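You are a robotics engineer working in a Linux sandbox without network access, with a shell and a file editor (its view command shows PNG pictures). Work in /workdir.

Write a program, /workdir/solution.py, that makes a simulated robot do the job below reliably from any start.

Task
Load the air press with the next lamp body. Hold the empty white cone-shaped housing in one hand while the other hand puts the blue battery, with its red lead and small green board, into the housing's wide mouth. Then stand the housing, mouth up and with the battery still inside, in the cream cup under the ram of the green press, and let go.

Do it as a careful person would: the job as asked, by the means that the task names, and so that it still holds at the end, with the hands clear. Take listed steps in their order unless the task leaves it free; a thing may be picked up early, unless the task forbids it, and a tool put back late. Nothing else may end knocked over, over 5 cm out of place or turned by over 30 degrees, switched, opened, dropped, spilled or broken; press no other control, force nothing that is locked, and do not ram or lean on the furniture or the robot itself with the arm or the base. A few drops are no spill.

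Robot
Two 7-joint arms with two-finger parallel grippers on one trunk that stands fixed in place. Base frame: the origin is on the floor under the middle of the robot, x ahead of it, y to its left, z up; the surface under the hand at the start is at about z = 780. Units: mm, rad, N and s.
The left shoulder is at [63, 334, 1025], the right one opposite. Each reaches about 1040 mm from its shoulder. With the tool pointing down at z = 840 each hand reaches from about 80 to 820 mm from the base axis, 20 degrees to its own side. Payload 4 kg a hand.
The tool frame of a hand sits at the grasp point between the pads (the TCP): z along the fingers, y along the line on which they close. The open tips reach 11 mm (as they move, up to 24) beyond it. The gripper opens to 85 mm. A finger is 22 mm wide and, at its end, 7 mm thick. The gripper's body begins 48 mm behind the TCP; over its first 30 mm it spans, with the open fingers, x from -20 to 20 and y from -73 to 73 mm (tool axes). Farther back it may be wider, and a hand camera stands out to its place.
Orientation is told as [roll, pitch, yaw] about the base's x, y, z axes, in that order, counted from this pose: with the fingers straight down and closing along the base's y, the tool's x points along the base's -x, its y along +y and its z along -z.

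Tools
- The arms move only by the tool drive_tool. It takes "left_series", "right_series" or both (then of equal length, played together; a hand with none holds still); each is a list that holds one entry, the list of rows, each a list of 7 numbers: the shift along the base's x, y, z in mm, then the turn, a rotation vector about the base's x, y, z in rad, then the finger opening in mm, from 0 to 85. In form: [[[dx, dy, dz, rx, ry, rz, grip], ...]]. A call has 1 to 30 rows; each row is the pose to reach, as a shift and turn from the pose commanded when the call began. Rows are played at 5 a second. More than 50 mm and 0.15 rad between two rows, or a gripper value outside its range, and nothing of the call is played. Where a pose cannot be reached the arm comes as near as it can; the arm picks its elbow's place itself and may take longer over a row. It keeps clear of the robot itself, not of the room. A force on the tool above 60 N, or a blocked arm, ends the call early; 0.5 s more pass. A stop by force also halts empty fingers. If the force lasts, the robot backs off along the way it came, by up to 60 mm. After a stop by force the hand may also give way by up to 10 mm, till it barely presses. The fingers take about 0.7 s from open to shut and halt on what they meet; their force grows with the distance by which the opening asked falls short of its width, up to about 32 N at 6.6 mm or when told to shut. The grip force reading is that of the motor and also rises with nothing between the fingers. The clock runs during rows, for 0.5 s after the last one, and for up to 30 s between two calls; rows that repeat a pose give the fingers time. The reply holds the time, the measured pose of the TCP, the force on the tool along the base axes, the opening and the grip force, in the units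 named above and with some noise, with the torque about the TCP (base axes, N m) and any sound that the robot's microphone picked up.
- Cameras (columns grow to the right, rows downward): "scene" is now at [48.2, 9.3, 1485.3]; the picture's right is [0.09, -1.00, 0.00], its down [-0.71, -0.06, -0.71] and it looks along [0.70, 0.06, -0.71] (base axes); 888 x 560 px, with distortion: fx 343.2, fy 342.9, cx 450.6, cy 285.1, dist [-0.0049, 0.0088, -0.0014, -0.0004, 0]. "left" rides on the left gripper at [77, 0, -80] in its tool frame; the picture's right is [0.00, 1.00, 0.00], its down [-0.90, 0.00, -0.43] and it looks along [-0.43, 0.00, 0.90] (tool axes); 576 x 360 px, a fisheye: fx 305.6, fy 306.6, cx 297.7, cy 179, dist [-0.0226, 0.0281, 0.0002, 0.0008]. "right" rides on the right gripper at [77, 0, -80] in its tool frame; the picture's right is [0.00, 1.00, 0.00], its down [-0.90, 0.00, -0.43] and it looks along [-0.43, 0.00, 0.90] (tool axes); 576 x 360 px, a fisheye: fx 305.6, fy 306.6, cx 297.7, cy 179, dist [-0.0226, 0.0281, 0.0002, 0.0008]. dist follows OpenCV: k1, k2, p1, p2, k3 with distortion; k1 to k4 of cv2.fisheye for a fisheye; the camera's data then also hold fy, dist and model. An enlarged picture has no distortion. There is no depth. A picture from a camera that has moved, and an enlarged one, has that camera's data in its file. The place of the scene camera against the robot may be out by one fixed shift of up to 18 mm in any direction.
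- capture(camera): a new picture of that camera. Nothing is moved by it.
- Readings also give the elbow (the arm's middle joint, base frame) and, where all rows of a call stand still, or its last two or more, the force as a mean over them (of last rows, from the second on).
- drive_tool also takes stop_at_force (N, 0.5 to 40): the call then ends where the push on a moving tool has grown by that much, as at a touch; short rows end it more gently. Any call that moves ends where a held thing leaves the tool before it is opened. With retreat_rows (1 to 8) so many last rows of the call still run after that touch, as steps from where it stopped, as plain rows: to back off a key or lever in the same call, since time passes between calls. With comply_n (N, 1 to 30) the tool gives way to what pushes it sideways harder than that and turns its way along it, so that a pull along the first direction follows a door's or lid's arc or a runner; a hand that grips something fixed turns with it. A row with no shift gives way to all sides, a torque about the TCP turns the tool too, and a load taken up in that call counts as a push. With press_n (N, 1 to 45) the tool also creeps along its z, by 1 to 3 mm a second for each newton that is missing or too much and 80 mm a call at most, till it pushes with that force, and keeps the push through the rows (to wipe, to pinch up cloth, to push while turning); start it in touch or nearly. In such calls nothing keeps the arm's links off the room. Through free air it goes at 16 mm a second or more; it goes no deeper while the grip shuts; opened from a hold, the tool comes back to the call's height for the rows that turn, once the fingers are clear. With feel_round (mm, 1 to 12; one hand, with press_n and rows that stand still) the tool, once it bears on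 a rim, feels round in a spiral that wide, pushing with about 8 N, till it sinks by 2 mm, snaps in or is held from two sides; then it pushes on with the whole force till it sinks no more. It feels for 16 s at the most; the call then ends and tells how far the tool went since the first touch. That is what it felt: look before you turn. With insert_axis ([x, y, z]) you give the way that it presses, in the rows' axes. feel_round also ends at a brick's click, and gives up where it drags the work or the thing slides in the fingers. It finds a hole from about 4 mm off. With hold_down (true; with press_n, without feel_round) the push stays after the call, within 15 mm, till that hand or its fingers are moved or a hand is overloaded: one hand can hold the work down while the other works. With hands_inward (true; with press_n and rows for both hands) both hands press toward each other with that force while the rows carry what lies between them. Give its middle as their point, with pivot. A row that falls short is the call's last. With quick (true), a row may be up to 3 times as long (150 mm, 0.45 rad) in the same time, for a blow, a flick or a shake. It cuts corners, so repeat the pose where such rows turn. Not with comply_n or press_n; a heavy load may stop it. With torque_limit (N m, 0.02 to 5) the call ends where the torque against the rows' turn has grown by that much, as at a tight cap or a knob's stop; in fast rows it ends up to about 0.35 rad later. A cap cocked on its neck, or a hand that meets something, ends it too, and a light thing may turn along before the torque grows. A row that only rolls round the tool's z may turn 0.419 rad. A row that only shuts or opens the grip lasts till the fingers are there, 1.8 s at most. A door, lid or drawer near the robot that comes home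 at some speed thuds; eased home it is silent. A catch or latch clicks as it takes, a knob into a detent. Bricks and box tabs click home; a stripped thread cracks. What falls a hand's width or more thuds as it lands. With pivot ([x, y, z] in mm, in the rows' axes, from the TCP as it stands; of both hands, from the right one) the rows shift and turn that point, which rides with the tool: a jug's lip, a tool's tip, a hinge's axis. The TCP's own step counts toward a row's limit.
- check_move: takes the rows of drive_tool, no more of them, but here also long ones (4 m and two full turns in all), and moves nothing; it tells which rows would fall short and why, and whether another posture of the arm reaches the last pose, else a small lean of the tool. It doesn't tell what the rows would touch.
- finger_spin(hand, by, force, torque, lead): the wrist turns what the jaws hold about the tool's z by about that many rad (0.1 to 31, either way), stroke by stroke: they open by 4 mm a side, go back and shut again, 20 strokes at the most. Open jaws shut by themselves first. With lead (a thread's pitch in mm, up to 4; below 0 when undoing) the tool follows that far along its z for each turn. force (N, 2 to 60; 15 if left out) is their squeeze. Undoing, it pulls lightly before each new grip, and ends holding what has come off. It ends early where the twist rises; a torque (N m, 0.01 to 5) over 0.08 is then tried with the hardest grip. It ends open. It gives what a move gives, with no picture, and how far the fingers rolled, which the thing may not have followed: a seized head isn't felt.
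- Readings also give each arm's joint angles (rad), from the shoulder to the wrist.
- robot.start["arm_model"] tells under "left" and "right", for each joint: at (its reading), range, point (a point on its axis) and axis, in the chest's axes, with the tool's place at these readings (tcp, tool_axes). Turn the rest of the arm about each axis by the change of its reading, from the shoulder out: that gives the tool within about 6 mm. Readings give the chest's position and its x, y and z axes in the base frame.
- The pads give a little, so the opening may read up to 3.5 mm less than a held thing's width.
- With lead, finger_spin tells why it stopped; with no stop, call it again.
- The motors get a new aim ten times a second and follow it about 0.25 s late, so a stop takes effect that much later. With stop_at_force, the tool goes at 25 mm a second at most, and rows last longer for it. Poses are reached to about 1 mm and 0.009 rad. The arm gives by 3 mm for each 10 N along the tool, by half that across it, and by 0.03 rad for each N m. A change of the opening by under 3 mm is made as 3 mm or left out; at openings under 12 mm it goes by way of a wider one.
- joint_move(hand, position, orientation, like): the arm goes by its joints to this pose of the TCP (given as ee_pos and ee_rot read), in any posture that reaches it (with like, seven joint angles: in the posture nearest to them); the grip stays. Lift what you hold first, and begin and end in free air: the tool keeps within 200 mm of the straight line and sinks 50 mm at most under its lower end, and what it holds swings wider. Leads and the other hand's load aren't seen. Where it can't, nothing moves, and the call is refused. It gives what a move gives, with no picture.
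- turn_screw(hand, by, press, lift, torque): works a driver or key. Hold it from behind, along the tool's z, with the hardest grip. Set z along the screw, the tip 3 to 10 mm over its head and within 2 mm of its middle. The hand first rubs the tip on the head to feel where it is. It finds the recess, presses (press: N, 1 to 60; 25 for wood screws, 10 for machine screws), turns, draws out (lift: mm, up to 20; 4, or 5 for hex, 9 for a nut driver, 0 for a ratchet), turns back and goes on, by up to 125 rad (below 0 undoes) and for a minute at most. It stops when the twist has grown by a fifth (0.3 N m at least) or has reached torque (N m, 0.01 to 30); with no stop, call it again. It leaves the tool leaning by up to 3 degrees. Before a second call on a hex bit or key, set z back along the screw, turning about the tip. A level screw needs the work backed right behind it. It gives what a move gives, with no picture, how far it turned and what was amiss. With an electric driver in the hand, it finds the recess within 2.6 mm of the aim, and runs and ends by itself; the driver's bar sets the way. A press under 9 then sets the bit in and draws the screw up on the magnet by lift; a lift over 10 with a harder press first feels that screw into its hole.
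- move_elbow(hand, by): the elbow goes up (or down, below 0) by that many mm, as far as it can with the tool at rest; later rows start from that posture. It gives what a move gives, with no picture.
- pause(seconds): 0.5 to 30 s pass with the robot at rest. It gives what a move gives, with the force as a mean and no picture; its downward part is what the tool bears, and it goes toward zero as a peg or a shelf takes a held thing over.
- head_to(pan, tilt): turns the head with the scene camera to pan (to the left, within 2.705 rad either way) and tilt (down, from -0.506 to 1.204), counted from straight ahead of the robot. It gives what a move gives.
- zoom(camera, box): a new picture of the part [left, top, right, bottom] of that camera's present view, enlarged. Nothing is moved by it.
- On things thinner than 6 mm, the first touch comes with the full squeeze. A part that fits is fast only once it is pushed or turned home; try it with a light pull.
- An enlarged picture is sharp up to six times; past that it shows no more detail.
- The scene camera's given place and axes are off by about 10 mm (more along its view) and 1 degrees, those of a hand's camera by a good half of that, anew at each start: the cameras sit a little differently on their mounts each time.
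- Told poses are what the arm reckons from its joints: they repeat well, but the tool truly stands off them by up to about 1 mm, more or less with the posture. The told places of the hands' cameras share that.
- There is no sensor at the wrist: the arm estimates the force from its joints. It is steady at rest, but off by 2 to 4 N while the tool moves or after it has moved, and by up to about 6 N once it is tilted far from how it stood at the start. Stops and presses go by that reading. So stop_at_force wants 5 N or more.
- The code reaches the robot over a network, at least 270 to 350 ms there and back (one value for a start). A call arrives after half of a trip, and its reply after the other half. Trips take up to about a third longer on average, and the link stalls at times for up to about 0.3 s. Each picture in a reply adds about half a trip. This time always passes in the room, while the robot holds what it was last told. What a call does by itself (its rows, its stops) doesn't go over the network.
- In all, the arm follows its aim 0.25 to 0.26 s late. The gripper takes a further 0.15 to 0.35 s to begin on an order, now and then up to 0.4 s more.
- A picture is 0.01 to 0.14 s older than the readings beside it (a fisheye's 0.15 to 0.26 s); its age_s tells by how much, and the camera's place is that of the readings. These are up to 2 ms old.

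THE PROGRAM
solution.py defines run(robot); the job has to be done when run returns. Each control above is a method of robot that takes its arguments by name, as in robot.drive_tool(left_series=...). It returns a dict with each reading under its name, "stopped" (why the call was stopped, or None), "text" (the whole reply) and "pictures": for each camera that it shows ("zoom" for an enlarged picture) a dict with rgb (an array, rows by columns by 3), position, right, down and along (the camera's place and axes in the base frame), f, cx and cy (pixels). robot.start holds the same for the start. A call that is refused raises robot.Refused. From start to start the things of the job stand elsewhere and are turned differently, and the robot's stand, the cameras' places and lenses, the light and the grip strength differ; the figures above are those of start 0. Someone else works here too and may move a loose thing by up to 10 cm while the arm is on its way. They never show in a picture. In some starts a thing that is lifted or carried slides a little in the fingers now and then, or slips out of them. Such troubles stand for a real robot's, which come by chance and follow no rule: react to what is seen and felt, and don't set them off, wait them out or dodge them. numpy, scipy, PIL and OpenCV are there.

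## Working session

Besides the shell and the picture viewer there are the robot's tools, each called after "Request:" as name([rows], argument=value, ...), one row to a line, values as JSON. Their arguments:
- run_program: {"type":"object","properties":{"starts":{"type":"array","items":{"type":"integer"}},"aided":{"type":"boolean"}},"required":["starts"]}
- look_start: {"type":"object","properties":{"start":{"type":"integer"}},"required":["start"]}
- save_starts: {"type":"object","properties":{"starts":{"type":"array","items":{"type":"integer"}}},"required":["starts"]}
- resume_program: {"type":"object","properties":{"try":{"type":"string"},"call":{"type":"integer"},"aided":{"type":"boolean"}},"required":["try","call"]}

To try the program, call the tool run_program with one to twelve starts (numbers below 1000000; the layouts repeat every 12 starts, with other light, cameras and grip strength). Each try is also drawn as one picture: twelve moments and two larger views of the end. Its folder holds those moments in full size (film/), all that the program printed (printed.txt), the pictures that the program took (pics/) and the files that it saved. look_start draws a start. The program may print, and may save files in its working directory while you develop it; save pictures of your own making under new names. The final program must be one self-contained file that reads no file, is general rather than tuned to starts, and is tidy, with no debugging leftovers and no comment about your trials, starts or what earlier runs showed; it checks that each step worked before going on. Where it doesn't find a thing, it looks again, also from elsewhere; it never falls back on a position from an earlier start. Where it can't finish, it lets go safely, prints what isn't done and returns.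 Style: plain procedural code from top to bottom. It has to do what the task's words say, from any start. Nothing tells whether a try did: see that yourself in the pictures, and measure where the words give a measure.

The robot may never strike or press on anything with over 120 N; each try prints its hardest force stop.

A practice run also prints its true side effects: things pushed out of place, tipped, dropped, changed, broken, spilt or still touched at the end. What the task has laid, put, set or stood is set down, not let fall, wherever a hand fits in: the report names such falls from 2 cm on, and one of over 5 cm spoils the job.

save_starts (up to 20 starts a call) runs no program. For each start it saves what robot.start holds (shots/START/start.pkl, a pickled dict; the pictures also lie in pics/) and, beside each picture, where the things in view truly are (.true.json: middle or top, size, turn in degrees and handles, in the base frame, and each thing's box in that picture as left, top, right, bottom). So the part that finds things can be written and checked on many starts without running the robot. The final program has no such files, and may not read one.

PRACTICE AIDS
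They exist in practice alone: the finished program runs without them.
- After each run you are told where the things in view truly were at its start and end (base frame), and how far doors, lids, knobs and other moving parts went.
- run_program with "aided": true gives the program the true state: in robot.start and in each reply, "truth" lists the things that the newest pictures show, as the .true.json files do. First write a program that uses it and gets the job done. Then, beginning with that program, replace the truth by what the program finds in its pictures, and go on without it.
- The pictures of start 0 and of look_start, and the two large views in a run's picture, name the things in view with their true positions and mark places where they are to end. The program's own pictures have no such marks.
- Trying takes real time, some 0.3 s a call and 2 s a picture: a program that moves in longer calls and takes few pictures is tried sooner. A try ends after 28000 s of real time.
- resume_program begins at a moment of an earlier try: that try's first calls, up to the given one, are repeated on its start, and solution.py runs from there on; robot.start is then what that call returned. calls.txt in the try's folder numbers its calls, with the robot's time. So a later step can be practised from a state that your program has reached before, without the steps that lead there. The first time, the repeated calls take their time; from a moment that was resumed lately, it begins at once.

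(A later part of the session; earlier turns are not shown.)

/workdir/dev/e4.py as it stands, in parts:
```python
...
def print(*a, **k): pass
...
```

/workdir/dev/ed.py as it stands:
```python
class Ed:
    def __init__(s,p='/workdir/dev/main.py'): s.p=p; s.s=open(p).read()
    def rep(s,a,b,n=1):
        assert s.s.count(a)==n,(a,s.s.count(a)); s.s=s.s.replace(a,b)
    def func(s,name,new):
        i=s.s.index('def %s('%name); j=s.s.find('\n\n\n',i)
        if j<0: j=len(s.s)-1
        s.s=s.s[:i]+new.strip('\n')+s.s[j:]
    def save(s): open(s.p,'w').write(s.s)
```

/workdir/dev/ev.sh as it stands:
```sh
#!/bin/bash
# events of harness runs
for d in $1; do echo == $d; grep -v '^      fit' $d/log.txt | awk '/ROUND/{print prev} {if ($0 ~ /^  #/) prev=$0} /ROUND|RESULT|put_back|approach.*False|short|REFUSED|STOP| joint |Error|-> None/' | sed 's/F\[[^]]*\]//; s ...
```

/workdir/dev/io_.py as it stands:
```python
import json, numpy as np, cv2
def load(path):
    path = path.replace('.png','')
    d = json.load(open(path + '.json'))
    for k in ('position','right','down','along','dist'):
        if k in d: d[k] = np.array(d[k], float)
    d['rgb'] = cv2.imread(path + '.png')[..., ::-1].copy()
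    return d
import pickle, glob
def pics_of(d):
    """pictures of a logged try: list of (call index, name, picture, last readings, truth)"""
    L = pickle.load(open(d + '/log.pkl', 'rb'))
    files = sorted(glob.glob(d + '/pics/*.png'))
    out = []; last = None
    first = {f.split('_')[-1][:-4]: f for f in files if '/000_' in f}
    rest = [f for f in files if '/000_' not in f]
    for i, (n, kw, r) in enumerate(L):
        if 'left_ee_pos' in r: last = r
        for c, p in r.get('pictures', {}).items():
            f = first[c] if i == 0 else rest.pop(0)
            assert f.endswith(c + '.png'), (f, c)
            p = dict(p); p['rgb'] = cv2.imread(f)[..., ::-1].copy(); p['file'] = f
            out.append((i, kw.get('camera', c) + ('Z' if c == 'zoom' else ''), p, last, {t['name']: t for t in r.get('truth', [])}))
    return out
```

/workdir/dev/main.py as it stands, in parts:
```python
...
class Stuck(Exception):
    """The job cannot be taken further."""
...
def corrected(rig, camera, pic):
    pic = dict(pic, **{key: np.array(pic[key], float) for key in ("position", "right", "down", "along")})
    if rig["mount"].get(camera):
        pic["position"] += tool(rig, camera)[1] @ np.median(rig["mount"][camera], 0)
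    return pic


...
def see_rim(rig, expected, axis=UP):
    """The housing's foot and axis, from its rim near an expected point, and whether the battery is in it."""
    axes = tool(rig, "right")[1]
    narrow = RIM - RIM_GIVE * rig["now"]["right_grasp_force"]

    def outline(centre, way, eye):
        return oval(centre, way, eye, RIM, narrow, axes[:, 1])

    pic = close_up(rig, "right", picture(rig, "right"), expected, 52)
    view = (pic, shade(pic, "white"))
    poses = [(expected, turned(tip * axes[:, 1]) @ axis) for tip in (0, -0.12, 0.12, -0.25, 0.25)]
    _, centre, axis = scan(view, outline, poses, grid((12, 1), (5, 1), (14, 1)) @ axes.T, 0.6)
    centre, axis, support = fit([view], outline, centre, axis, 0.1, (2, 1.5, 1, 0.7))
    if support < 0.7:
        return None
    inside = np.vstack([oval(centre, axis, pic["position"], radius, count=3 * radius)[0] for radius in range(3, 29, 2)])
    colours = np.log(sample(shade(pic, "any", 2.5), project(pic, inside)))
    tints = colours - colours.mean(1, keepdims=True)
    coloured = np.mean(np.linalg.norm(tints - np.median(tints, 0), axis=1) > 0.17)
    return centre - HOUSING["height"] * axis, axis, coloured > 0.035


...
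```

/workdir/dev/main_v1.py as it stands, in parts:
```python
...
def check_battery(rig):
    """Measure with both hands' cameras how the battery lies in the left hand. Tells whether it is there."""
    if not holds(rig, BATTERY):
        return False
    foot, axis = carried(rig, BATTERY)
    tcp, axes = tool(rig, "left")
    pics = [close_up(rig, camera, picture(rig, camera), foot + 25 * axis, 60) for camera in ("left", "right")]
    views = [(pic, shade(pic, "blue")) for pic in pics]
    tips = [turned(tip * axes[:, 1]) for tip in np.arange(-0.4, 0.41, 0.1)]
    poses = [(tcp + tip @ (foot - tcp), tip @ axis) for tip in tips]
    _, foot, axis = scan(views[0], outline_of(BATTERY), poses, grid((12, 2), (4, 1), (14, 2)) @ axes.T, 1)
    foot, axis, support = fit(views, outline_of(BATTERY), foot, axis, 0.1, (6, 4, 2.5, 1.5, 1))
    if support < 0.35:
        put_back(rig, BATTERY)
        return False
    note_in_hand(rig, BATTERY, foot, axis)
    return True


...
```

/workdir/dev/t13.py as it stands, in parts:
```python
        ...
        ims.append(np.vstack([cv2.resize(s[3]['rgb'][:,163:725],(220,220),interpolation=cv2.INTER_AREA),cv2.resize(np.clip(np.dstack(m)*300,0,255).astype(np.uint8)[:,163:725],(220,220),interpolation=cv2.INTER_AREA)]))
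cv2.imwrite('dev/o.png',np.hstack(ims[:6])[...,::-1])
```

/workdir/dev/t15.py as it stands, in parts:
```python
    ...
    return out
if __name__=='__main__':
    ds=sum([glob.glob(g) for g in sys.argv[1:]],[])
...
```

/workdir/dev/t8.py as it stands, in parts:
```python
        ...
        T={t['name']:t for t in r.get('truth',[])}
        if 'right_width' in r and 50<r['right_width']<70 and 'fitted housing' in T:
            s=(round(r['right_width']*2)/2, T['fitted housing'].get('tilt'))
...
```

Request:
run_program(starts=[42,43,44,41], aided=true)

```text
start 42: the program ran to its end; ended at 243 s after 134 calls; force stops 0; side effects: none; picture: runs/017_start42/film.png
truly, at the start (base frame, mm): fitted housing middle [480.0, -50.0, 816.0], turned -90.0 degrees; battery middle [650.0, 150.0, 812.0], turned -90.0 degrees; press nest top [726.0, -296.0, 871.0], turned -78.0 degrees; press ram middle [726.0, -296.0, 1079.0], slid to 0.0 (shut 0.0, open 105.0); driver board middle [650.0, 138.0, 834.0], turned to 0.0 degrees (shut 0.0, open 170.0); green press button middle [646.0, -191.0, 857.0], slid to -0.0 (shut 0.0, open 5.0); thin nylon block middle [655.0, -278.0, 840.0], turned -78.0 degrees
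truly, at the end (base frame, mm): fitted housing middle [725.0, -296.0, 907.0], turned 4.0 degrees; battery middle [733.0, -291.0, 908.0], turned -32.0 degrees; press nest top [726.0, -296.0, 871.0], turned -78.0 degrees; battery lead middle [736.0, -278.0, 943.0], turned to 6.7 degrees (shut 0.0, open 110.0); battery lead middle [740.0, -277.0, 946.0], turned to 16.8 degrees (shut 0.0, open 110.0); driver board middle [743.0, -298.0, 929.0], turned to -10.3 degrees (shut 0.0, open 170.0); battery lead middle [746.0, -284.0, 947.0], turned to 4.9 degrees (shut 0.0, open 110.0); battery lead middle [749.0, -293.0, 946.0], turned to -6.9 degrees (shut 0.0, open 110.0); press ram middle [726.0, -296.0, 1079.0], slid to 0.0 (shut 0.0, open 105.0); thin nylon block middle [655.0, -278.0, 840.0], turned -78.0 degrees; green press button middle [646.0, -191.0, 857.0], slid to -0.0 (shut 0.0, open 5.0); air hose middle [783.0, -266.0, 913.0]; thick nylon block middle [783.0, -266.0, 848.0], turned -78.0 degrees; red air valve lever middle [855.0, -530.0, 885.0], turned to 0.0 degrees (shut 0.0, open 90.0)
truly, parts that move: press ram slides from 0 (shut) to 105 (open) mm: 0 at the start, 0 to 0 on the way, 0 at the end; driver board turns from 0 (shut) to 170 (open) degrees: 0 at the start, -11.4 to 0.5 on the way, -10.3 at the end; green press button slides from 0 (shut) to 5 (open) mm: -0 at the start, -0 to -0 on the way, -0 at the end; battery lead turns from 0 (shut) to 110 (open) degrees: 0.3 at the start, 0.3 to 0.3 on the way, 0.3 at the end; battery lead turns from 0 (shut) to 110 (open) degrees: -0 at the start, -0 to -0 on the way, -0 at the end; battery lead turns from 0 (shut) to 110 (open) degrees: 0.2 at the start, 0.2 to 0.2 on the way, 0.2 at the end; red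 air valve lever turns from 0 (shut) to 90 (open) degrees: 0 at the start, 0 to 0 on the way, 0 at the end; battery lead turns from 0 (shut) to 110 (open) degrees: 0 at the start, 0 to 0 on the way, 0 at the end
The housing stands in the cup of the press with the battery inside.

start 43: the program ran to its end; ended at 239 s after 140 calls; force stops 0; side effects: none; picture: runs/017_start43/film.png
truly, at the start (base frame, mm): fitted housing middle [530.0, -150.0, 816.0], turned -90.0 degrees; battery middle [700.0, 50.0, 812.0], turned -90.0 degrees; press nest top [776.0, -396.0, 871.0], turned -78.0 degrees; green press button middle [696.0, -291.0, 857.0], slid to -0.0 (shut 0.0, open 5.0); press ram middle [776.0, -396.0, 1079.0], slid to 0.0 (shut 0.0, open 105.0); thin nylon block middle [705.0, -378.0, 840.0], turned -78.0 degrees; air hose middle [833.0, -366.0, 913.0]; thick nylon block middle [833.0, -366.0, 848.0], turned -78.0 degrees
truly, at the end (base frame, mm): fitted housing middle [776.0, -396.0, 907.0], turned 64.0 degrees; battery middle [776.0, -396.0, 905.0], turned 34.0 degrees; press nest top [776.0, -396.0, 871.0], turned -78.0 degrees; battery lead middle [767.0, -395.0, 944.0], turned to 2.4 degrees (shut 0.0, open 110.0); battery lead middle [767.0, -399.0, 940.0], turned to -1.5 degrees (shut 0.0, open 110.0); battery lead middle [774.0, -391.0, 946.0], turned to -0.3 degrees (shut 0.0, open 110.0); battery lead middle [784.0, -389.0, 945.0], turned to 4.4 degrees (shut 0.0, open 110.0); driver board middle [785.0, -389.0, 927.0], turned to 0.8 degrees (shut 0.0, open 170.0); press ram middle [776.0, -396.0, 1079.0], slid to 0.0 (shut 0.0, open 105.0); thin nylon block middle [705.0, -378.0, 840.0], turned -78.0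 degrees; green press button middle [696.0, -291.0, 857.0], slid to -0.0 (shut 0.0, open 5.0); air hose middle [833.0, -366.0, 913.0]; thick nylon block middle [833.0, -366.0, 848.0], turned -78.0 degrees; red air valve lever middle [905.0, -630.0, 885.0], turned to 0.0 degrees (shut 0.0, open 90.0)
truly, parts that move: green press button slides from 0 (shut) to 5 (open) mm: -0 at the start, -0 to -0 on the way, -0 at the end; press ram slides from 0 (shut) to 105 (open) mm: 0 at the start, 0 to 0 on the way, 0 at the end; driver board turns from 0 (shut) to 170 (open) degrees: 0 at the start, 0 to 1 on the way, 0.8 at the end; battery lead turns from 0 (shut) to 110 (open) degrees: 0.3 at the start, 0.3 to 0.3 on the way, 0.3 at the end; battery lead turns from 0 (shut) to 110 (open) degrees: -0 at the start, -0 to -0 on the way, -0 at the end; battery lead turns from 0 (shut) to 110 (open) degrees: 0.2 at the start, 0.2 to 0.2 on the way, 0.2 at the end; red air valve lever turns from 0 (shut) to 90 (open) degrees: 0 at the start, 0 to 0 on the way, 0 at the end; battery lead turns from 0 (shut) to 110 (open) degrees: 0.3 at the start, 0.3 to 0.3 on the way, 0.3 at the end
The housing stands in the cup of the press with the battery inside.

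start 44: the program ran to its end; ended at 209 s after 124 calls; force stops 0; side effects: none; picture: runs/017_start44/film.png
truly, at the start (base frame, mm): fitted housing middle [580.0, 0.0, 816.0], turned -90.0 degrees; battery middle [750.0, 200.0, 812.0], turned -90.0 degrees; press nest top [826.0, -246.0, 871.0], turned -78.0 degrees; driver board middle [750.0, 188.0, 834.0], turned to 0.0 degrees (shut 0.0, open 170.0)
truly, at the end (base frame, mm): fitted housing middle [826.0, -246.0, 907.0], turned -115.0 degrees; battery middle [823.0, -249.0, 909.0], turned -145.0 degrees; press nest top [826.0, -246.0, 871.0], turned -78.0 degrees; battery lead middle [810.0, -260.0, 946.0], turned to -0.7 degrees (shut 0.0, open 110.0); driver board middle [810.0, -257.0, 928.0], turned to -1.6 degrees (shut 0.0, open 170.0); battery lead middle [820.0, -259.0, 949.0], turned to 1.3 degrees (shut 0.0, open 110.0); battery lead middle [827.0, -254.0, 949.0], turned to 1.0 degrees (shut 0.0, open 110.0); battery lead middle [827.0, -249.0, 945.0], turned to 0.8 degrees (shut 0.0, open 110.0); thin nylon block middle [755.0, -228.0, 840.0], turned -78.0 degrees; press ram middle [826.0, -246.0, 1079.0], slid to 0.0 (shut 0.0, open 105.0); green press button middle [746.0, -141.0, 857.0], slid to -0.0 (shut 0.0, open 5.0); air hose middle [883.0, -216.0, 913.0]; thick nylon block middle [883.0, -216.0, 848.0], turned -78.0 degrees; red air valve lever middle [955.0, -480.0, 885.0], turned to 0.0 degrees (shut 0.0, open 90.0)
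truly, parts that move: driver board turns from 0 (shut) to 170 (open) degrees: 0 at the start, -1.6 to 0.2 on the way, -1.6 at the end; green press button slides from 0 (shut) to 5 (open) mm: -0 at the start, -0 to -0 on the way, -0 at the end; press ram slides from 0 (shut) to 105 (open) mm: 0 at the start, 0 to 0 on the way, 0 at the end; battery lead turns from 0 (shut) to 110 (open) degrees: 0.3 at the start, 0.3 to 0.3 on the way, 0.3 at the end; battery lead turns from 0 (shut) to 110 (open) degrees: 0.2 at the start, 0.2 to 0.2 on the way, 0.2 at the end; red air valve lever turns from 0 (shut) to 90 (open) degrees: 0 at the start, 0 to 0 on the way, 0 at the end; battery lead turns from 0 (shut) to 110 (open) degrees: -0 at the start, -0.1 to -0 on the way, -0.1 at the end; battery lead turns from 0 (shut) to 110 (open) degrees: 0 at the start, 0 to 0 on the way, 0 at the end
The housing stands in the cup of the press with the battery inside.

start 41: the program ran to its end; ended at 239 s after 135 calls; force stops 0; side effects: none; picture: runs/017_start41/film.png
truly, at the start (base frame, mm): fitted housing middle [480.0, -50.0, 816.0], turned -90.0 degrees; battery middle [650.0, 150.0, 812.0], turned -90.0 degrees; press nest top [726.0, -296.0, 871.0], turned -78.0 degrees; press ram middle [726.0, -296.0, 1079.0], slid to 0.0 (shut 0.0, open 105.0); driver board middle [650.0, 138.0, 834.0], turned to 0.0 degrees (shut 0.0, open 170.0); green press button middle [646.0, -191.0, 857.0], slid to -0.0 (shut 0.0, open 5.0)
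truly, at the end (base frame, mm): fitted housing middle [725.0, -296.0, 907.0], turned 35.0 degrees; battery middle [733.0, -299.0, 909.0], turned 49.0 degrees; press nest top [726.0, -296.0, 871.0], turned -78.0 degrees; battery lead middle [733.0, -305.0, 948.0], turned to 1.8 degrees (shut 0.0, open 110.0); battery lead middle [734.0, -308.0, 943.0], turned to -8.1 degrees (shut 0.0, open 110.0); battery lead middle [740.0, -299.0, 950.0], turned to 2.0 degrees (shut 0.0, open 110.0); battery lead middle [748.0, -294.0, 947.0], turned to 8.5 degrees (shut 0.0, open 110.0); driver board middle [744.0, -292.0, 930.0], turned to 4.3 degrees (shut 0.0, open 170.0); thin nylon block middle [655.0, -278.0, 840.0], turned -78.0 degrees; press ram middle [726.0, -296.0, 1079.0], slid to 0.0 (shut 0.0, open 105.0); green press button middle [646.0, -191.0, 857.0], slid to -0.0 (shut 0.0, open 5.0); air hose middle [783.0, -266.0, 913.0]; thick nylon block middle [783.0, -266.0, 848.0], turned -78.0 degrees; red air valve lever middle [855.0, -530.0, 885.0], turned to 0.0 degrees (shut 0.0, open 90.0)
truly, parts that move: press ram slides from 0 (shut) to 105 (open) mm: 0 at the start, 0 to 0 on the way, 0 at the end; driver board turns from 0 (shut) to 170 (open) degrees: 0 at the start, -0.1 to 4.3 on the way, 4.3 at the end; green press button slides from 0 (shut) to 5 (open) mm: -0 at the start, -0 to -0 on the way, -0 at the end; battery lead turns from 0 (shut) to 110 (open) degrees: 0.3 at the start, 0.3 to 0.3 on the way, 0.3 at the end; battery lead turns from 0 (shut) to 110 (open) degrees: -0 at the start, -0 to -0 on the way, -0 at the end; battery lead turns from 0 (shut) to 110 (open) degrees: 0.2 at the start, 0.2 to 0.2 on the way, 0.2 at the end; red air valve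 lever turns from 0 (shut) to 90 (open) degrees: 0 at the start, 0 to 0 on the way, 0 at the end; battery lead turns from 0 (shut) to 110 (open) degrees: 0 at the start, 0 to 0 on the way, 0 at the end
The housing stands in the cup of the press with the battery inside.
```

```bash
cd /workdir; dev/ev.sh 'runs/017*' 200 22 | grep -v ' joint '; python3 dev/summ.py 'runs/017*'
```

```text
== runs/017_start41
RESULT fake housing (2, ([380.0 -34.7 780.0], [-0.000 0.000 1.000], None))
approach#23 (housing, ([380.0 -34.7 780.0], [-0.000 0.000 1.000], None)) -> (False, ([482.3 -48.6 780.0], [-0.000 -0.000 1.000], None))
RESULT fake battery (2, ([593.2 228.3 780.0], [-0.000 0.000 1.000], [-0.012 -1.000 0.000]))
approach#49 (battery, ([593.2 228.3 780.0], [-0.000 0.000 1.000], [-0.012 -1.000 0.000])) -> (False, ([649.5 148.7 780.0], [-0.000 0.000 1.000], [-0.012 -1.000 0.000]))
  #86 144s drive right [495.7, -104.8, 995.6] w57.2 g0.0  q-0.4 0.7 -0.3 2.3 1.3 -1.1 -0.1   | f[490.0, -110.0, 802.0] t74 b[478.0, -138.0, 796.0] t86
ROUND dropped
  #125 223s drive right [729.5, -294.9, 938.0] w61.2 g15.0  q-0.3 0.8 -0.2 2.0 0.6 -1.0 -0.1 STOP stopped in row 12 (right hand): ; the commanded pose now lies on the row's line, as far along as the t
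  #130 232s drive right [730.7, -294.3, 929.6] w61.2 g15.9  q-0.3 0.8 -0.2 2.0 0.6 -1.0 -0.0 STOP stopped in row 17 (right hand): ; the commanded pose now lies on the row's line, as far along as the t
== runs/017_start42
RESULT fake housing (2, ([559.8 -27.6 780.0], [-0.000 -0.000 1.000], None))
sight#22 (right, housing, ([559.8 -27.6 780.0], [-0.000 -0.000 1.000], None)) -> None
approach#24 (housing, ([559.8 -27.6 780.0], [-0.000 -0.000 1.000], None)) -> (False, None)
RESULT fake battery (2, ([722.8 90.3 780.0], [0.000 -0.000 1.000], [0.038 -0.999 0.000]))
approach#53 (battery, ([722.8 90.3 780.0], [0.000 -0.000 1.000], [0.038 -0.999 0.000])) -> (False, ([652.1 149.9 780.0], [-0.000 0.000 1.000], [-0.062 -0.998 0.000]))
  #90 153s drive right [538.7, -201.4, 1011.7] w57.3 g0.1  q-0.5 0.6 -0.3 2.4 1.1 -1.2 -0.1   | f[530.0, -234.0, 802.0] t74 b[524.0, -250.0, 794.0] t89
ROUND dropped
== runs/017_start43
RESULT fake housing (2, ([515.9 -224.9 780.0], [-0.000 0.000 1.000], None))
sight#22 (right, housing, ([515.9 -224.9 780.0], [-0.000 0.000 1.000], None)) -> None
approach#24 (housing, ([515.9 -224.9 780.0], [-0.000 0.000 1.000], None)) -> (False, None)
RESULT fake battery (2, ([751.3 103.6 780.0], [0.000 0.000 1.000], [-0.062 -0.998 0.000]))
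approach#53 (battery, ([751.3 103.6 780.0], [0.000 0.000 1.000], [-0.062 -0.998 0.000])) -> (False, ([701.9 51.7 780.0], [-0.000 0.000 1.000], [-0.062 -0.998 0.000]))
  #90 143s drive right [528.5, -175.7, 1011.4] w57.1 g0.1  q-0.5 0.7 -0.3 2.3 1.4 -1.2 -0.2   | f[507.0, -199.0, 802.0] t74 b[506.0, -198.0, 798.0] t80
ROUND dropped
  #130 224s drive right [774.7, -397.2, 944.6] w61.1 g19.0  q-0.5 0.9 -0.2 1.8 0.8 -1.0 -0.2 STOP stopped in row 15 (right hand): ; the commanded pose now lies on the row's line, as far along as the t
== runs/017_start44
RESULT fake housing (3, ([508.4 -42.0 780.0], [-0.000 -0.000 1.000], None))
approach#24 (housing, ([508.4 -42.0 780.0], [-0.000 -0.000 1.000], None)) -> (False, ([578.6 0.4 780.0], [-0.000 -0.000 1.000], None))
RESULT fake battery (2, ([646.5 269.5 780.0], [0.000 -0.000 1.000], [-0.012 -1.000 0.000]))
approach#50 (battery, ([646.5 269.5 780.0], [0.000 -0.000 1.000], [-0.012 -1.000 0.000])) -> (False, ([749.1 199.8 780.0], [0.000 0.000 1.000], [-0.461 0.887 0.000]))
  #87 147s drive right [451.8, -6.4, 907.4] w57.1 g0.0  q-0.1 1.0 -0.3 2.2 1.4 -1.2 -0.0   | f[454.0, 2.0, 816.0] t0 b[454.0, -3.0, 818.0] t9
ROUND dropped
017_start41 w61.2-62.4 apprF#23 apprF#49 stand_in_cupF#88 stop#125 stop#130 slide[ 0. -4.  5.] t5 slide[-4.  0.  1.] t0 | 502.0 -76.0 791.8 649.8 149.1 780.0 room ['77.80'] 
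017_start42 w61.6-62.7 apprF#24 apprF#53 None:sight#22 stand_in_cupF#92 | 539.1 -202.2 791.8 651.2 149.6 780.0 room ['78.70'] 
017_start43 w61.1-62.8 apprF#24 apprF#53 None:sight#22 stand_in_cupF#92 stop#130 | 527.4 -171.8 791.8 701.0 50.4 780.0 room ['77.73'] 
017_start44 w61.6-63.1 apprF#24 apprF#50 stand_in_cupF#89 | 453.5 1.4 780.0 749.7 198.8 780.0 room ['77.46'] 
```

```bash
cd /workdir; cp dev/main.py dev/main_v5.py; cat dev/main.py dev/logw.py dev/T1.py > solution.py; python3 -c "import ast;ast.parse(open('solution.py').read())"
```

```text
(no output)
```

Request:
run_program(starts=[43,44], aided=true)

```text
start 43: the program ran to its end; ended at 553 s after 345 calls; force stops 0; side effects: none; picture: runs/018_start43/film.png
truly, at the start (base frame, mm): fitted housing middle [530.0, -150.0, 816.0], turned -90.0 degrees; battery middle [700.0, 50.0, 812.0], turned -90.0 degrees; press nest top [776.0, -396.0, 871.0], turned -78.0 degrees; green press button middle [696.0, -291.0, 857.0], slid to -0.0 (shut 0.0, open 5.0); press ram middle [776.0, -396.0, 1079.0], slid to 0.0 (shut 0.0, open 105.0); thin nylon block middle [705.0, -378.0, 840.0], turned -78.0 degrees; air hose middle [833.0, -366.0, 913.0]; thick nylon block middle [833.0, -366.0, 848.0], turned -78.0 degrees
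truly, at the end (base frame, mm): fitted housing middle [775.0, -396.0, 907.0], turned -75.0 degrees; battery middle [768.0, -401.0, 909.0], turned 2.0 degrees; press nest top [776.0, -396.0, 871.0], turned -78.0 degrees; battery lead middle [750.0, -402.0, 945.0], turned to 10.2 degrees (shut 0.0, open 110.0); battery lead middle [751.0, -405.0, 941.0], turned to -8.3 degrees (shut 0.0, open 110.0); battery lead middle [757.0, -403.0, 952.0], turned to -15.8 degrees (shut 0.0, open 110.0); battery lead middle [765.0, -407.0, 954.0], turned to 31.3 degrees (shut 0.0, open 110.0); driver board middle [776.0, -396.0, 944.0], turned to 43.8 degrees (shut 0.0, open 170.0); press ram middle [776.0, -396.0, 1079.0], slid to 0.0 (shut 0.0, open 105.0); thin nylon block middle [705.0, -378.0, 840.0], turned -78.0 degrees; green press button middle [696.0, -291.0, 857.0], slid to -0.0 (shut 0.0, open 5.0); air hose middle [833.0, -366.0, 913.0]; thick nylon block middle [833.0, -366.0, 848.0], turned -78.0 degrees; red air valve lever middle [905.0, -630.0, 885.0], turned to 0.0 degrees (shut 0.0, open 90.0)
truly, parts that move: green press button slides from 0 (shut) to 5 (open) mm: -0 at the start, -0 to -0 on the way, -0 at the end; press ram slides from 0 (shut) to 105 (open) mm: 0 at the start, 0 to 0 on the way, 0 at the end; driver board turns from 0 (shut) to 170 (open) degrees: 0 at the start, -6.1 to 49.8 on the way, 43.8 at the end; battery lead turns from 0 (shut) to 110 (open) degrees: 0.3 at the start, 0.3 to 0.3 on the way, 0.3 at the end; battery lead turns from 0 (shut) to 110 (open) degrees: 0.3 at the start, 0.3 to 0.3 on the way, 0.3 at the end; battery lead turns from 0 (shut) to 110 (open) degrees: 0.2 at the start, 0.2 to 0.2 on the way, 0.2 at the end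; battery lead turns from 0 (shut) to 110 (open) degrees: -0 at the start, -0 to -0 on the way, -0 at the end; battery lead turns from 0 (shut) to 110 (open) degrees: 0 at the start, 0 to 0 on the way, 0 at the end
The housing stands in the cup of the press with the battery inside.

start 44: the program ran to its end; ended at 553 s after 323 calls; force stops 0; side effects: none; picture: runs/018_start44/film.png
truly, at the start (base frame, mm): fitted housing middle [580.0, 0.0, 816.0], turned -90.0 degrees; battery middle [750.0, 200.0, 812.0], turned -90.0 degrees; press nest top [826.0, -246.0, 871.0], turned -78.0 degrees; driver board middle [750.0, 188.0, 834.0], turned to 0.0 degrees (shut 0.0, open 170.0)
truly, at the end (base frame, mm): fitted housing middle [826.0, -246.0, 907.0], turned -94.0 degrees; battery middle [820.0, -251.0, 910.0], turned -70.0 degrees; press nest top [826.0, -246.0, 871.0], turned -78.0 degrees; battery lead middle [810.0, -249.0, 945.0], turned to -3.2 degrees (shut 0.0, open 110.0); battery lead middle [813.0, -250.0, 950.0], turned to -9.8 degrees (shut 0.0, open 110.0); battery lead middle [817.0, -257.0, 948.0], turned to 26.8 degrees (shut 0.0, open 110.0); battery lead middle [818.0, -265.0, 942.0], turned to -24.1 degrees (shut 0.0, open 110.0); driver board middle [822.0, -263.0, 925.0], turned to 13.6 degrees (shut 0.0, open 170.0); thin nylon block middle [755.0, -228.0, 840.0], turned -78.0 degrees; press ram middle [826.0, -246.0, 1079.0], slid to 0.0 (shut 0.0, open 105.0); green press button middle [746.0, -141.0, 857.0], slid to -0.0 (shut 0.0, open 5.0); air hose middle [883.0, -216.0, 913.0]; thick nylon block middle [883.0, -216.0, 848.0], turned -78.0 degrees; red air valve lever middle [955.0, -480.0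, 885.0], turned to 0.0 degrees (shut 0.0, open 90.0)
truly, parts that move: driver board turns from 0 (shut) to 170 (open) degrees: 0 at the start, -0.2 to 28.2 on the way, 13.6 at the end; green press button slides from 0 (shut) to 5 (open) mm: -0 at the start, -0 to -0 on the way, -0 at the end; press ram slides from 0 (shut) to 105 (open) mm: 0 at the start, 0 to 0 on the way, 0 at the end; battery lead turns from 0 (shut) to 110 (open) degrees: 0.2 at the start, 0.2 to 0.2 on the way, 0.2 at the end; battery lead turns from 0 (shut) to 110 (open) degrees: 0.3 at the start, 0.3 to 0.3 on the way, 0.3 at the end; battery lead turns from 0 (shut) to 110 (open) degrees: -0 at the start, -0 to -0 on the way, -0 at the end; battery lead turns from 0 (shut) to 110 (open) degrees: 0 at the start, 0 to 0 on the way, 0 at the end; battery lead turns from 0 (shut) to 110 (open) degrees: 0.3 at the start, 0.3 to 0.3 on the way, 0.3 at the end
The housing stands in the cup of the press with the battery inside.
```

```bash
cd /workdir; dev/ev.sh 'runs/018*' 190 40 | grep -v ' joint \|ROUND'
```

```text
== runs/018_start43
  #18 47s drive right [450.0, -0.6, 873.1] w62.4 g24.3  q-0.2 1.1 -0.3 2.1 1.4 -1.1 0.1   | f[450.0, 1.0, 845.0] t0 b[700.0, 50.0, 812.0] t0
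RESULT 0 line_up True room 78.0 lean 0.31
  #53 93s drive left [449.5, 300.2, 1060.1] w85.3 g0.0  q-0.5 0.3 -0.5 1.6 -0.2 1.4 -1.3   | f[450.0, -1.0, 846.0] t1 b[676.0, 100.0, 789.0] t90
RESULT 1 line_up True room 62.7 lean 1.14
  #88 148s drive left [450.9, 300.8, 1060.1] w85.3 g0.0  q-0.6 0.3 -0.5 1.6 -0.2 1.4 -1.3   | f[449.0, -1.0, 846.0] t1 b[498.0, 95.0, 789.0] t90
RESULT 2 line_up True room 58.3 lean 1.20
  #127 208s drive left [450.3, 300.5, 1060.4] w85.3 g0.0  q-0.7 0.3 -0.8 1.6 -0.1 1.4 -1.4   | f[450.0, -1.0, 846.0] t1 b[680.0, 22.0, 789.0] t90
RESULT 3 line_up True room 64.1 lean 1.14
  #181 285s drive left [450.6, 300.5, 1060.1] w84.8 g0.1  q-0.9 0.4 -1.0 1.6 0.0 1.4 -1.5   | f[450.0, -1.0, 846.0] t0 b[553.0, 50.0, 789.0] t90
RESULT 4 line_up True room 60.9 lean 1.31
  #219 347s drive right [528.6, -151.9, 843.9] w62.4 g24.4  q-0.4 1.2 -0.2 1.8 1.9 -1.3 -0.3 STOP stopped in row 12 (right hand): ; the commanded pose now lies on the row's line, as far alon
put_back#221 (housing) -> None
  #289 462s drive left [451.1, 16.6, 896.2] w18.5 g43.7  q-0.4 1.1 -0.6 1.9 -1.1 0.9 -0.4 STOP stopped in row 13 (left hand): ; the commanded pose now lies on the row's line, as far along as
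  #301 482s drive right [531.7, -142.4, 844.5] w62.4 g23.1  q-0.5 1.3 -0.3 1.7 1.9 -1.3 -0.2 STOP stopped in row 12 (right hand): ; the commanded pose now lies on the row's line, as far alon
put_back#303 (housing) -> None
sight#312 (scene, housing) -> None
== runs/018_start44
  #18 49s drive right [450.4, -0.3, 873.6] w63.1 g17.1  q-0.1 1.1 -0.2 2.1 1.4 -1.2 0.1   | f[452.0, 1.0, 846.0] t1 b[750.0, 200.0, 812.0] t0
RESULT 0 line_up True room 77.8 lean 0.34
  #53 97s drive left [448.7, 299.4, 1058.5] w85.2 g0.1  q-0.5 0.3 -0.5 1.6 -0.2 1.4 -1.3   | f[450.0, 0.0, 847.0] t0 b[740.0, 216.0, 789.0] t90
RESULT 1 line_up True room 68.1 lean 0.90
  #111 201s drive left [450.1, 300.6, 1060.3] w84.8 g0.0  q-0.3 0.3 -0.2 1.6 -0.3 1.4 -1.2   | f[450.0, 0.0, 847.0] t1 b[535.0, 138.0, 789.0] t90
RESULT 2 line_up True room 63.3 lean 1.14
  #144 251s drive left [449.7, 300.5, 1060.0] w85.2 g0.0  q-0.6 0.3 -0.5 1.6 -0.2 1.4 -1.3   | f[450.0, 0.0, 847.0] t0 b[642.0, 111.0, 789.0] t90
RESULT 3 line_up True room 55.1 lean 1.52
  #180 321s drive left [450.2, 300.8, 1061.1] w85.2 g0.1  q-0.6 0.3 -0.6 1.6 -0.2 1.4 -1.4   | f[451.0, -1.0, 847.0] t0 b[438.0, 91.0, 791.0] t88
RESULT 4 line_up True room 68.0 lean 1.10
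put_back#220 (housing) -> None
```

```bash
cd /workdir; grep -v '^      fit' runs/018_start43/log.txt | awk '/#(27[0-9]|28[0-9]|29[0-9]|30[0-3])[ ]/' | cut -c1-420 | sed 's/the force on the tool changed by as much as was asked//; s/the commanded pose now lies.*| f/| f/' | cut -c1-200; ls runs/018_start43/pics | awk -F_ '$1>=130' | tr '\n' ' ' | cut -c1-300
```

```text
  #270 434s drive right [449.2, -1.4, 873.4] w62.4 g23.4 F[-2.0, -0.1, 2.5] q-0.2 1.1 -0.3 2.1 1.4 -1.1 0.1   | f[449.0, -1.0, 846.0] t1 b[524.0, 61.0, 819.0] t90
  #271 436s drive left [549.9, 49.8, 979.9] w18.5 g44.3 F[0.8, -0.1, -0.5] q0.2 1.1 -1.2 0.7 0.9 2.0 2.6   | f[449.0, -2.0, 846.0] t0 b[523.0, 61.0, 962.0] t90
  #272 441s drive left [507.1, 78.8, 979.9] w18.5 g44.0 F[1.2, 0.6, 0.0] q0.1 0.9 -0.9 1.0 0.6 1.8 0.7   | f[449.0, -2.0, 846.0] t0 b[500.0, 58.0, 954.0] t70
  #273 447s drive left [463.7, 106.7, 980.1] w18.5 g43.4 F[-2.0, 0.9, 0.9] q-0.5 0.8 -0.6 1.8 -1.0 1.2 -0.7   | f[449.0, -2.0, 846.0] t0 b[461.0, 89.0, 951.0] t1
  #274 448s drive left [462.3, 106.8, 953.9] w18.5 g43.7 F[-2.5, 1.0, 1.7] q-0.5 0.9 -0.5 1.9 -1.0 1.1 -0.6   | f[449.0, -2.0, 846.0] t0 b[460.0, 89.0, 925.0] t1
see_rim#276 ([450.3 -0.3 881.7], [0.005 -0.007 1.000]) -> ([449.6 0.4 809.7], [0.005 -0.007 1.000], False)
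  #277 451s drive right [449.0, -1.6, 874.4] w62.4 g23.1 F[-3.0, 0.8, 1.7] q-0.2 1.1 -0.3 2.1 1.4 -1.1 0.1   | f[449.0, -2.0, 847.0] t1 b[460.0, 89.0, 926.0] t1
  #278 452s drive left [452.6, 17.1, 953.7] w18.5 g43.9 F[-2.3, 1.4, 1.6] q-0.4 0.9 -0.6 1.9 -1.1 0.9 -0.6   | f[449.0, -2.0, 847.0] t1 b[451.0, -1.0, 925.0] t1
check_battery#282 () -> True
  #283 455s drive left [452.8, 17.3, 959.0] w18.5 g43.5 F[-2.8, 2.0, 0.9] q-0.4 0.9 -0.6 1.9 -1.1 1.0 -0.6   | f[449.0, -2.0, 847.0] t1 b[450.0, -2.0, 931.0] t3
check_battery#287 () -> True
  #288 458s drive left [451.7, 17.5, 957.9] w18.5 g43.8 F[-2.7, 0.9, 1.1] q-0.4 0.9 -0.6 1.9 -1.1 1.0 -0.6   | f[449.0, -2.0, 847.0] t1 b[449.0, -2.0, 930.0] t3
room_below#288 () -> 63.73
  #289 462s drive left [451.1, 16.6, 896.2] w18.5 g43.7 F[-3.0, -0.9, 3.5] q-0.4 1.1 -0.6 1.9 -1.1 0.9 -0.4 STOP stopped in row 13 (left hand): ; | f[448.0, -9.0, 847.0] t16 b[449.0, -3.0, 869.0] t3
  #290 464s drive left [451.6, 17.0, 895.9] w23.9 g0.0 F[-3.0, 1.3, 1.9] q-0.4 1.1 -0.6 1.9 -1.1 0.9 -0.4   | f[448.0, -10.0, 846.0] t16 b[447.0, -17.0, 852.0] t3
  #291 466s drive left [451.8, 17.5, 954.1] w23.9 g0.0 F[-2.2, 0.1, 0.6] q-0.4 0.9 -0.6 1.9 -1.1 1.0 -0.6   | f[448.0, -10.0, 846.0] t16 b[447.0, -17.0, 852.0] t3
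  #292 468s drive left [470.4, 166.3, 974.4] w23.9 g0.0 F[-2.7, 0.1, 1.1] q-0.6 0.9 -0.5 1.8 -0.9 1.3 -0.7   | f[448.0, -10.0, 846.0] t16 b[447.0, -17.0, 852.0] t3
see_rim#294 ([449.4 0.5 881.1], [-0.003 0.003 1.000]) -> ([447.3 -16.9 811.4], [0.033 0.258 0.966], True)
load_battery#294 () -> False
  #295 470s drive right [451.4, 7.2, 873.6] w62.4 g23.2 F[-2.4, -0.1, 1.8] q-0.2 1.2 -0.4 2.1 1.4 -1.2 0.2   | f[451.0, 2.0, 847.0] t8 b[449.0, -6.0, 851.0] t11
see_rim#297 ([452.0 9.1 882.3], [0.019 0.125 0.992]) -> ([450.0 -0.4 810.1], [0.020 0.128 0.992], True)
  #298 473s drive right [450.1, 7.2, 978.9] w62.4 g22.8 F[-2.3, 0.5, 2.1] q-0.2 0.9 -0.4 2.2 1.4 -1.2 -0.1   | f[449.0, 2.0, 952.0] t8 b[448.0, -6.0, 957.0] t11
  #299 476s drive right [531.7, -141.7, 980.8] w62.4 g23.6 F[-2.5, 1.6, 1.7] q-0.5 0.9 -0.3 1.8 1.8 -1.4 -0.4   | f[531.0, -147.0, 954.0] t8 b[530.0, -155.0, 959.0] t11
  #300 478s drive right [530.9, -143.6, 863.9] w62.4 g23.3 F[-2.5, -0.9, 2.1] q-0.5 1.2 -0.3 1.8 1.9 -1.3 -0.2   | f[530.0, -148.0, 837.0] t8 b[529.0, -157.0, 842.0] t11
  #301 482s drive right [531.7, -142.4, 844.5] w62.4 g23.1 F[-2.2, 0.5, 3.3] q-0.5 1.3 -0.3 1.7 1.9 -1.3 -0.2 STOP stopped in row 12 (right hand): ; | f[531.0, -147.0, 817.0] t8 b[530.0, -156.0, 822.0
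  #302 484s drive right [531.7, -142.4, 844.5] w85.3 g0.0 F[-2.3, 0.1, 2.9] q-0.5 1.3 -0.3 1.7 1.9 -1.3 -0.2   | f[530.0, -152.0, 816.0] t0 b[529.0, -161.0, 817.0] t17
  #303 485s drive right [523.0, -212.1, 847.6] w85.3 g0.1 F[-1.8, 0.4, 1.6] q-0.6 1.2 -0.2 1.7 2.0 -1.4 -0.3   | f[530.0, -152.0, 816.0] t0 b[529.0, -161.0, 817.0] t17
put_back#303 (housing) -> None
132_right.json 132_right.png 133_zoom.json 133_zoom.png 137_left.json 137_left.png 138_zoom.json 138_zoom.png 139_right.json 139_right.png 140_zoom.json 140_zoom.png 142_left.json 142_left.png 143_zoom.json 143_zoom.png 144_right.json 144_right.png 145_zoom.json 145_zoom.png 154_scene.json 154_scene
```

```bash
cd /workdir; python3 - <<'E'
import sys; sys.path.insert(0,'dev')
from io_ import pics_of
import cv2, numpy as np
P=pics_of('runs/018_start43')
sel=[(i,c,p) for i,c,p,l,t in P if (283<=i<=298 or i>=343) and (c.endswith('Z') or i<288)]
ims=[]
for i,c,p in sel:
    im=cv2.resize(p['rgb'],(int(p['rgb'].shape[1]*260/p['rgb'].shape[0]),260)); im=np.ascontiguousarray(im); cv2.putText(im,'%d %s'%(i,c),(3,14),0,0.5,(255,255,0)); ims.append(im)
rows=[];cur=[]
for im in ims:
    if sum(i.shape[1] for i in cur)+im.shape[1]>1400: rows.append(cur); cur=[]
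    cur.append(im)
rows.append(cur)
W=max(sum(i.shape[1] for i in r) for r in rows)
o=np.vstack([np.pad(np.hstack(r),((0,0),(0,W-sum(i.shape[1] for i in r)),(0,0))) for r in rows])
cv2.imwrite('dev/o.png',o[...,::-1])
E
```

```text
(no output)
```

View /workdir/dev/o.png

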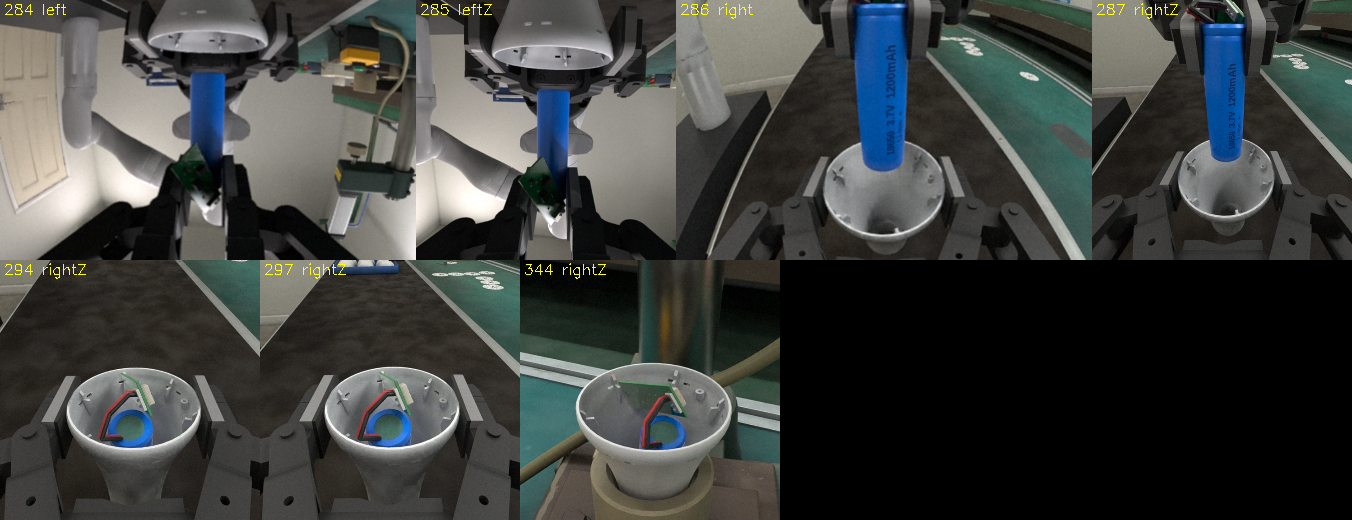

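```bash
cd /workdir; cat > dev/t17.py <<'E'
import sys,glob,re; sys.path.insert(0,'dev')
import numpy as np, main as M, inspect
from io_ import pics_of
from multiprocessing import Pool
src=inspect.getsource(M.see_rim).replace('coloured > 0.035','coloured, support').replace('if support < 0.7','if support < 0.3').replace('(5, 1)','(9, 1)')
exec(src,M.__dict__)
def one(d):
    t=open(d+'/log.txt').read(); P={i:(p,l) for i,c,p,l,_ in pics_of(d)}
    out=[]
    cups=re.findall(r'cup_near#\d+ \(right.*-> \[(.*?)\]',t)
    for n,f,a,b in re.findall(r'see_rim#(\d+) .*-> \(\[(.*?)\], \[(.*?)\], (\w+)\)',t):
        f,a=np.array(f.split(),float),np.array(a.split(),float); p,l=P[int(n)]
        p=M.corrected({'mount':{}},'x',p)
        M.picture=lambda *a:None; M.close_up=lambda *a:p
        r=M.see_rim({'now':l},f+72*a,a)
        op=l['right_width']>80
        out.append((d,n,b=='True',op,r and r[2],r and r[3],(f-np.array(cups[-1].split(),float)+[0,0,33]) if op else None,np.hypot(*a[:2])))
    return out
if __name__=='__main__':
    R=sum(Pool(2).map(one,sum([glob.glob(g) for g in sys.argv[1:]],[])),[])
    for ld in (False,True):
        for op in (False,True):
            v=[r for r in R if r[2]==ld and r[3]==op and r[4] is not None]
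            if v: print(ld,op,len(v),'colour',np.percentile([r[4] for r in v],[0,5,50,95,100]).round(3),'support',np.percentile([r[5] for r in v],[0,5,50]).round(2))
    v=np.array([r[6] for r in R if r[3]]); print(v.min(0),v.max(0),max(r[7] for r in R if r[3]))
    print([r[:2] for r in R if r[4] is None])
E
time python3 dev/t17.py 'runs/009*' 'runs/010*' 'runs/016*' 'runs/017*' 'runs/018*'
```

```text
False False 83 colour [0.    0.    0.    0.227 0.236] support [0.91 0.95 1.  ]
False True 1 colour [0.291 0.291 0.291 0.291 0.291] support [1. 1. 1.]
True False 96 colour [0.126 0.132 0.154 0.342 0.393] support [0.85 0.89 1.  ]
True True 23 colour [0.132 0.134 0.147 0.378 0.403] support [0.98 0.99 1.  ]
[-1.1 -0.8 -3.3] [3.7 1.3 0.3] 0.01746424919657298
[]
real	1m40.387s
user	3m4.082s
sys	0m10.084s
```

```bash
cd /workdir; python3 - <<'E'
import sys,glob,re
for d in sorted(glob.glob('runs/009*')+glob.glob('runs/010*')+glob.glob('runs/01[678]*')):
    t=open(d+'/log.txt').read()
    print(d[5:],''.join(b[0] for b in re.findall(r'see_rim#\d+ .*-> \(.*, (\w+)\)',t)),end='; ')
E
echo; grep -n "coloured\|return centre" runs/009_start20/solution.py | head
```

```text
009_start20 F; 009_start23 FFTTTTT; 009_start24 FFTTTFFTFTFTFTFTFTFTF; 009_start25 FFTTTT; 009_start26 F; 009_start27 F; 009_start28 FFTFTTTTT; 009_start29 F; 009_start30 FFTTTT; 009_start31 FFTTTT; 010_start32 FFTTTTT; 010_start33 FFTTTT; 010_start34 FFTTTT; 010_start35 FFTTTT; 010_start36 FFTTTTT; 010_start37 FFTTTTTTT; 010_start38 FFTTTT; 010_start39 FFTTTTT; 010_start40 FFTTTT; 010_start41 FFTTTT; 016_start42 FFFFFFFTTTT; 016_start43 FFFFFFFTTTT; 017_start41 FFTTTTTT; 017_start42 FFTTTTT; 017_start43 FFTTTTTT; 017_start44 FFTTTTT; 018_start43 FFFFFFFFTTTTTT; 018_start44 FFFFFFFFTTTT; 
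109:    return centre + radial, normals * np.sign(np.sum(normals * radial, 1, keepdims=True))
568:    return centre - HOUSING["height"] * axis, axis, blue > 0.01
```

```bash
cd /workdir; PYTHONPATH=dev python3 - <<'E'
from ed import Ed
e=Ed()
e.rep('''        print("Not done: the loaded housing does not stand in the press, as %s." % trouble)
''','''        undone = "standing the housing in the cup"
        if not rig["loaded"]:
            undone = "putting the battery into the housing, and " + undone
        print("Not done: %s. Reason: %s." % (undone, trouble))
''')
e.rep('raise Stuck("the housing or the battery kept leaving the hand")','raise Stuck("the steps kept failing their checks")')
e.save()
E
awk 'length>120{print FILENAME": "FNR": "length}' dev/main.py
python3 - <<'E'
import ast,re
s=open('/workdir/dev/main.py').read(); t=ast.parse(s)
names=[n.name for n in t.body if isinstance(n,(ast.FunctionDef,ast.ClassDef))]
for n in t.body:
    if isinstance(n,ast.Assign):
        for x in ast.walk(n.targets[0]):
            if isinstance(x,ast.Name): names.append(x.id)
print('unused',[n for n in names if len(re.findall(r'\b%s\b'%n,s))<2], 'dups',[n for n in set(names) if names.count(n)>1])
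import builtins
glob_=set(names)|set(dir(builtins))|{'cv2','np','least_squares','Rotation'}
for f in t.body:
    if isinstance(f,ast.FunctionDef):
        loc={x.id for x in ast.walk(f) if isinstance(x,ast.Name) and isinstance(x.ctx,ast.Store)}|{x.arg for x in ast.walk(f) if isinstance(x,ast.arg)}|{x.name for x in ast.walk(f) if isinstance(x,(ast.FunctionDef,ast.ExceptHandler))}
        used={x.id for x in ast.walk(f) if isinstance(x,ast.Name) and isinstance(x.ctx,ast.Load)}
        if used-loc-glob_: print(f.name,'undefined',used-loc-glob_)
        u=loc-used-{f.name,'_'}
        if u: print(f.name,'unused local',u)
E
sed -n 1,58p dev/main.py; cp dev/main.py solution.py
```

```text
unused ['run'] dups []
swing unused local {None}
"""Put the battery into the lamp housing and stand the housing in the cup of the air press.

The right hand holds the housing from the side, the left hand takes the battery from above.
Things are found by laying their outlines over the pictures. Units are mm, rad and N.
A pose is a pair: for a thing its foot and its axis, for a hand its TCP and its axes as columns.
"""
import cv2
import numpy as np
from scipy.optimize import least_squares
from scipy.spatial.transform import Rotation

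UP = np.array([0.0, 0.0, 1.0])
TABLE = 780.0
BENCH = ((250, 1000), (-650, 650))

# The robot.
TOOL_AT_ZERO = np.diag([-1.0, 1.0, -1.0])
SHOULDER = {"left": np.array([63, 334, 1025]), "right": np.array([63, -334, 1025])}
MIRROR = {"left": 1, "right": -1}        # the way that an arm's first and last joints count
SIDE_POSTURE = [-0.25, 1.1, -0.3, 2.1, 0.9, -1.2, 0.4]
UPPER_ARM, FOREARM, HAND = 420, 314, 310
SPAN = (285, 712)      # from the shoulder to the wrist
MOST_BEND = 1.9        # of the wrist
LEAST_X = {"left": 200, "right": 312}    # of the wrist
OPEN = 85

# Where and how the hands work.
LIFT = 30
TRAVEL_HEIGHT = TABLE + 200
MEETING = np.array([450.0, 0.0, TABLE + 30])    # the housing's foot while it takes the battery
MEETING_HEADING = 1.45
ASIDE = np.array([450.0, -300.0, TABLE + 100])  # the same, out of the left hand's way
TURNING = np.array([620.0, 0.0, TRAVEL_HEIGHT])  # where the right hand tips between sideways and down
TURNING_HEADING = 0.55
PRESS_HEADING = 0.35
DIP = 0.17             # of the right hand's fingers below level
DIP_RANGE = (0.04, 0.3)    # beyond it the wrist nears the bench or the camera the ram
LEAN = 0.35            # of the left hand from upright

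# The things. Profiles are radius and height; lying is the slope of the axis and the foot's height.
HOUSING = {
    "name": "housing", "hand": "right", "shade": "white", "height": 72.0, "patch": 72, "lying": (0.30, 11.8),
    "profile": np.array([(12.4, 0), (12.4, 9), (16.2, 14), (17.4, 24), (18.8, 30), (20.2, 36), (22.1, 42),
                         (24.3, 48), (27.0, 54), (29.9, 60), (32.6, 66), (33.6, 69), (33.5, 72)]),
    "support": 0.6, "lookout": (55, 0, -100), "ready": OPEN, "shut": 57, "held": (59, 70),
}
BATTERY = {
    "name": "battery", "hand": "left", "shade": "blue", "height": 65.0, "patch": 20, "lying": (0.0, 9.3),
    "profile": np.array([(9.3, 0.2), (9.3, 64.8)]),
    "support": 0.45, "lookout": (0, 0, -120), "ready": 48, "shut": 0, "held": (12, 34),
}
RIM, RIM_GIVE = 33.4, 0.085    # the thin housing goes oval by that much for each N of the grip
# Points on the battery's red lead and white plug: toward the board, sideways, and up.
LEAD = np.array([(-7, 6, 72), (-2, 7, 73), (2.5, 6.5, 73), (7, 5, 73), (10, 4, 72)])
PLUG = np.array([(11, -2, 74), (11, 2, 74), (13, -2, 74), (13, 2, 74)])
CUP_BORE, CUP_RING, CUP_DEPTH, CUP_HEIGHT = 22.5, 29.5, 33.0, 124.0
```

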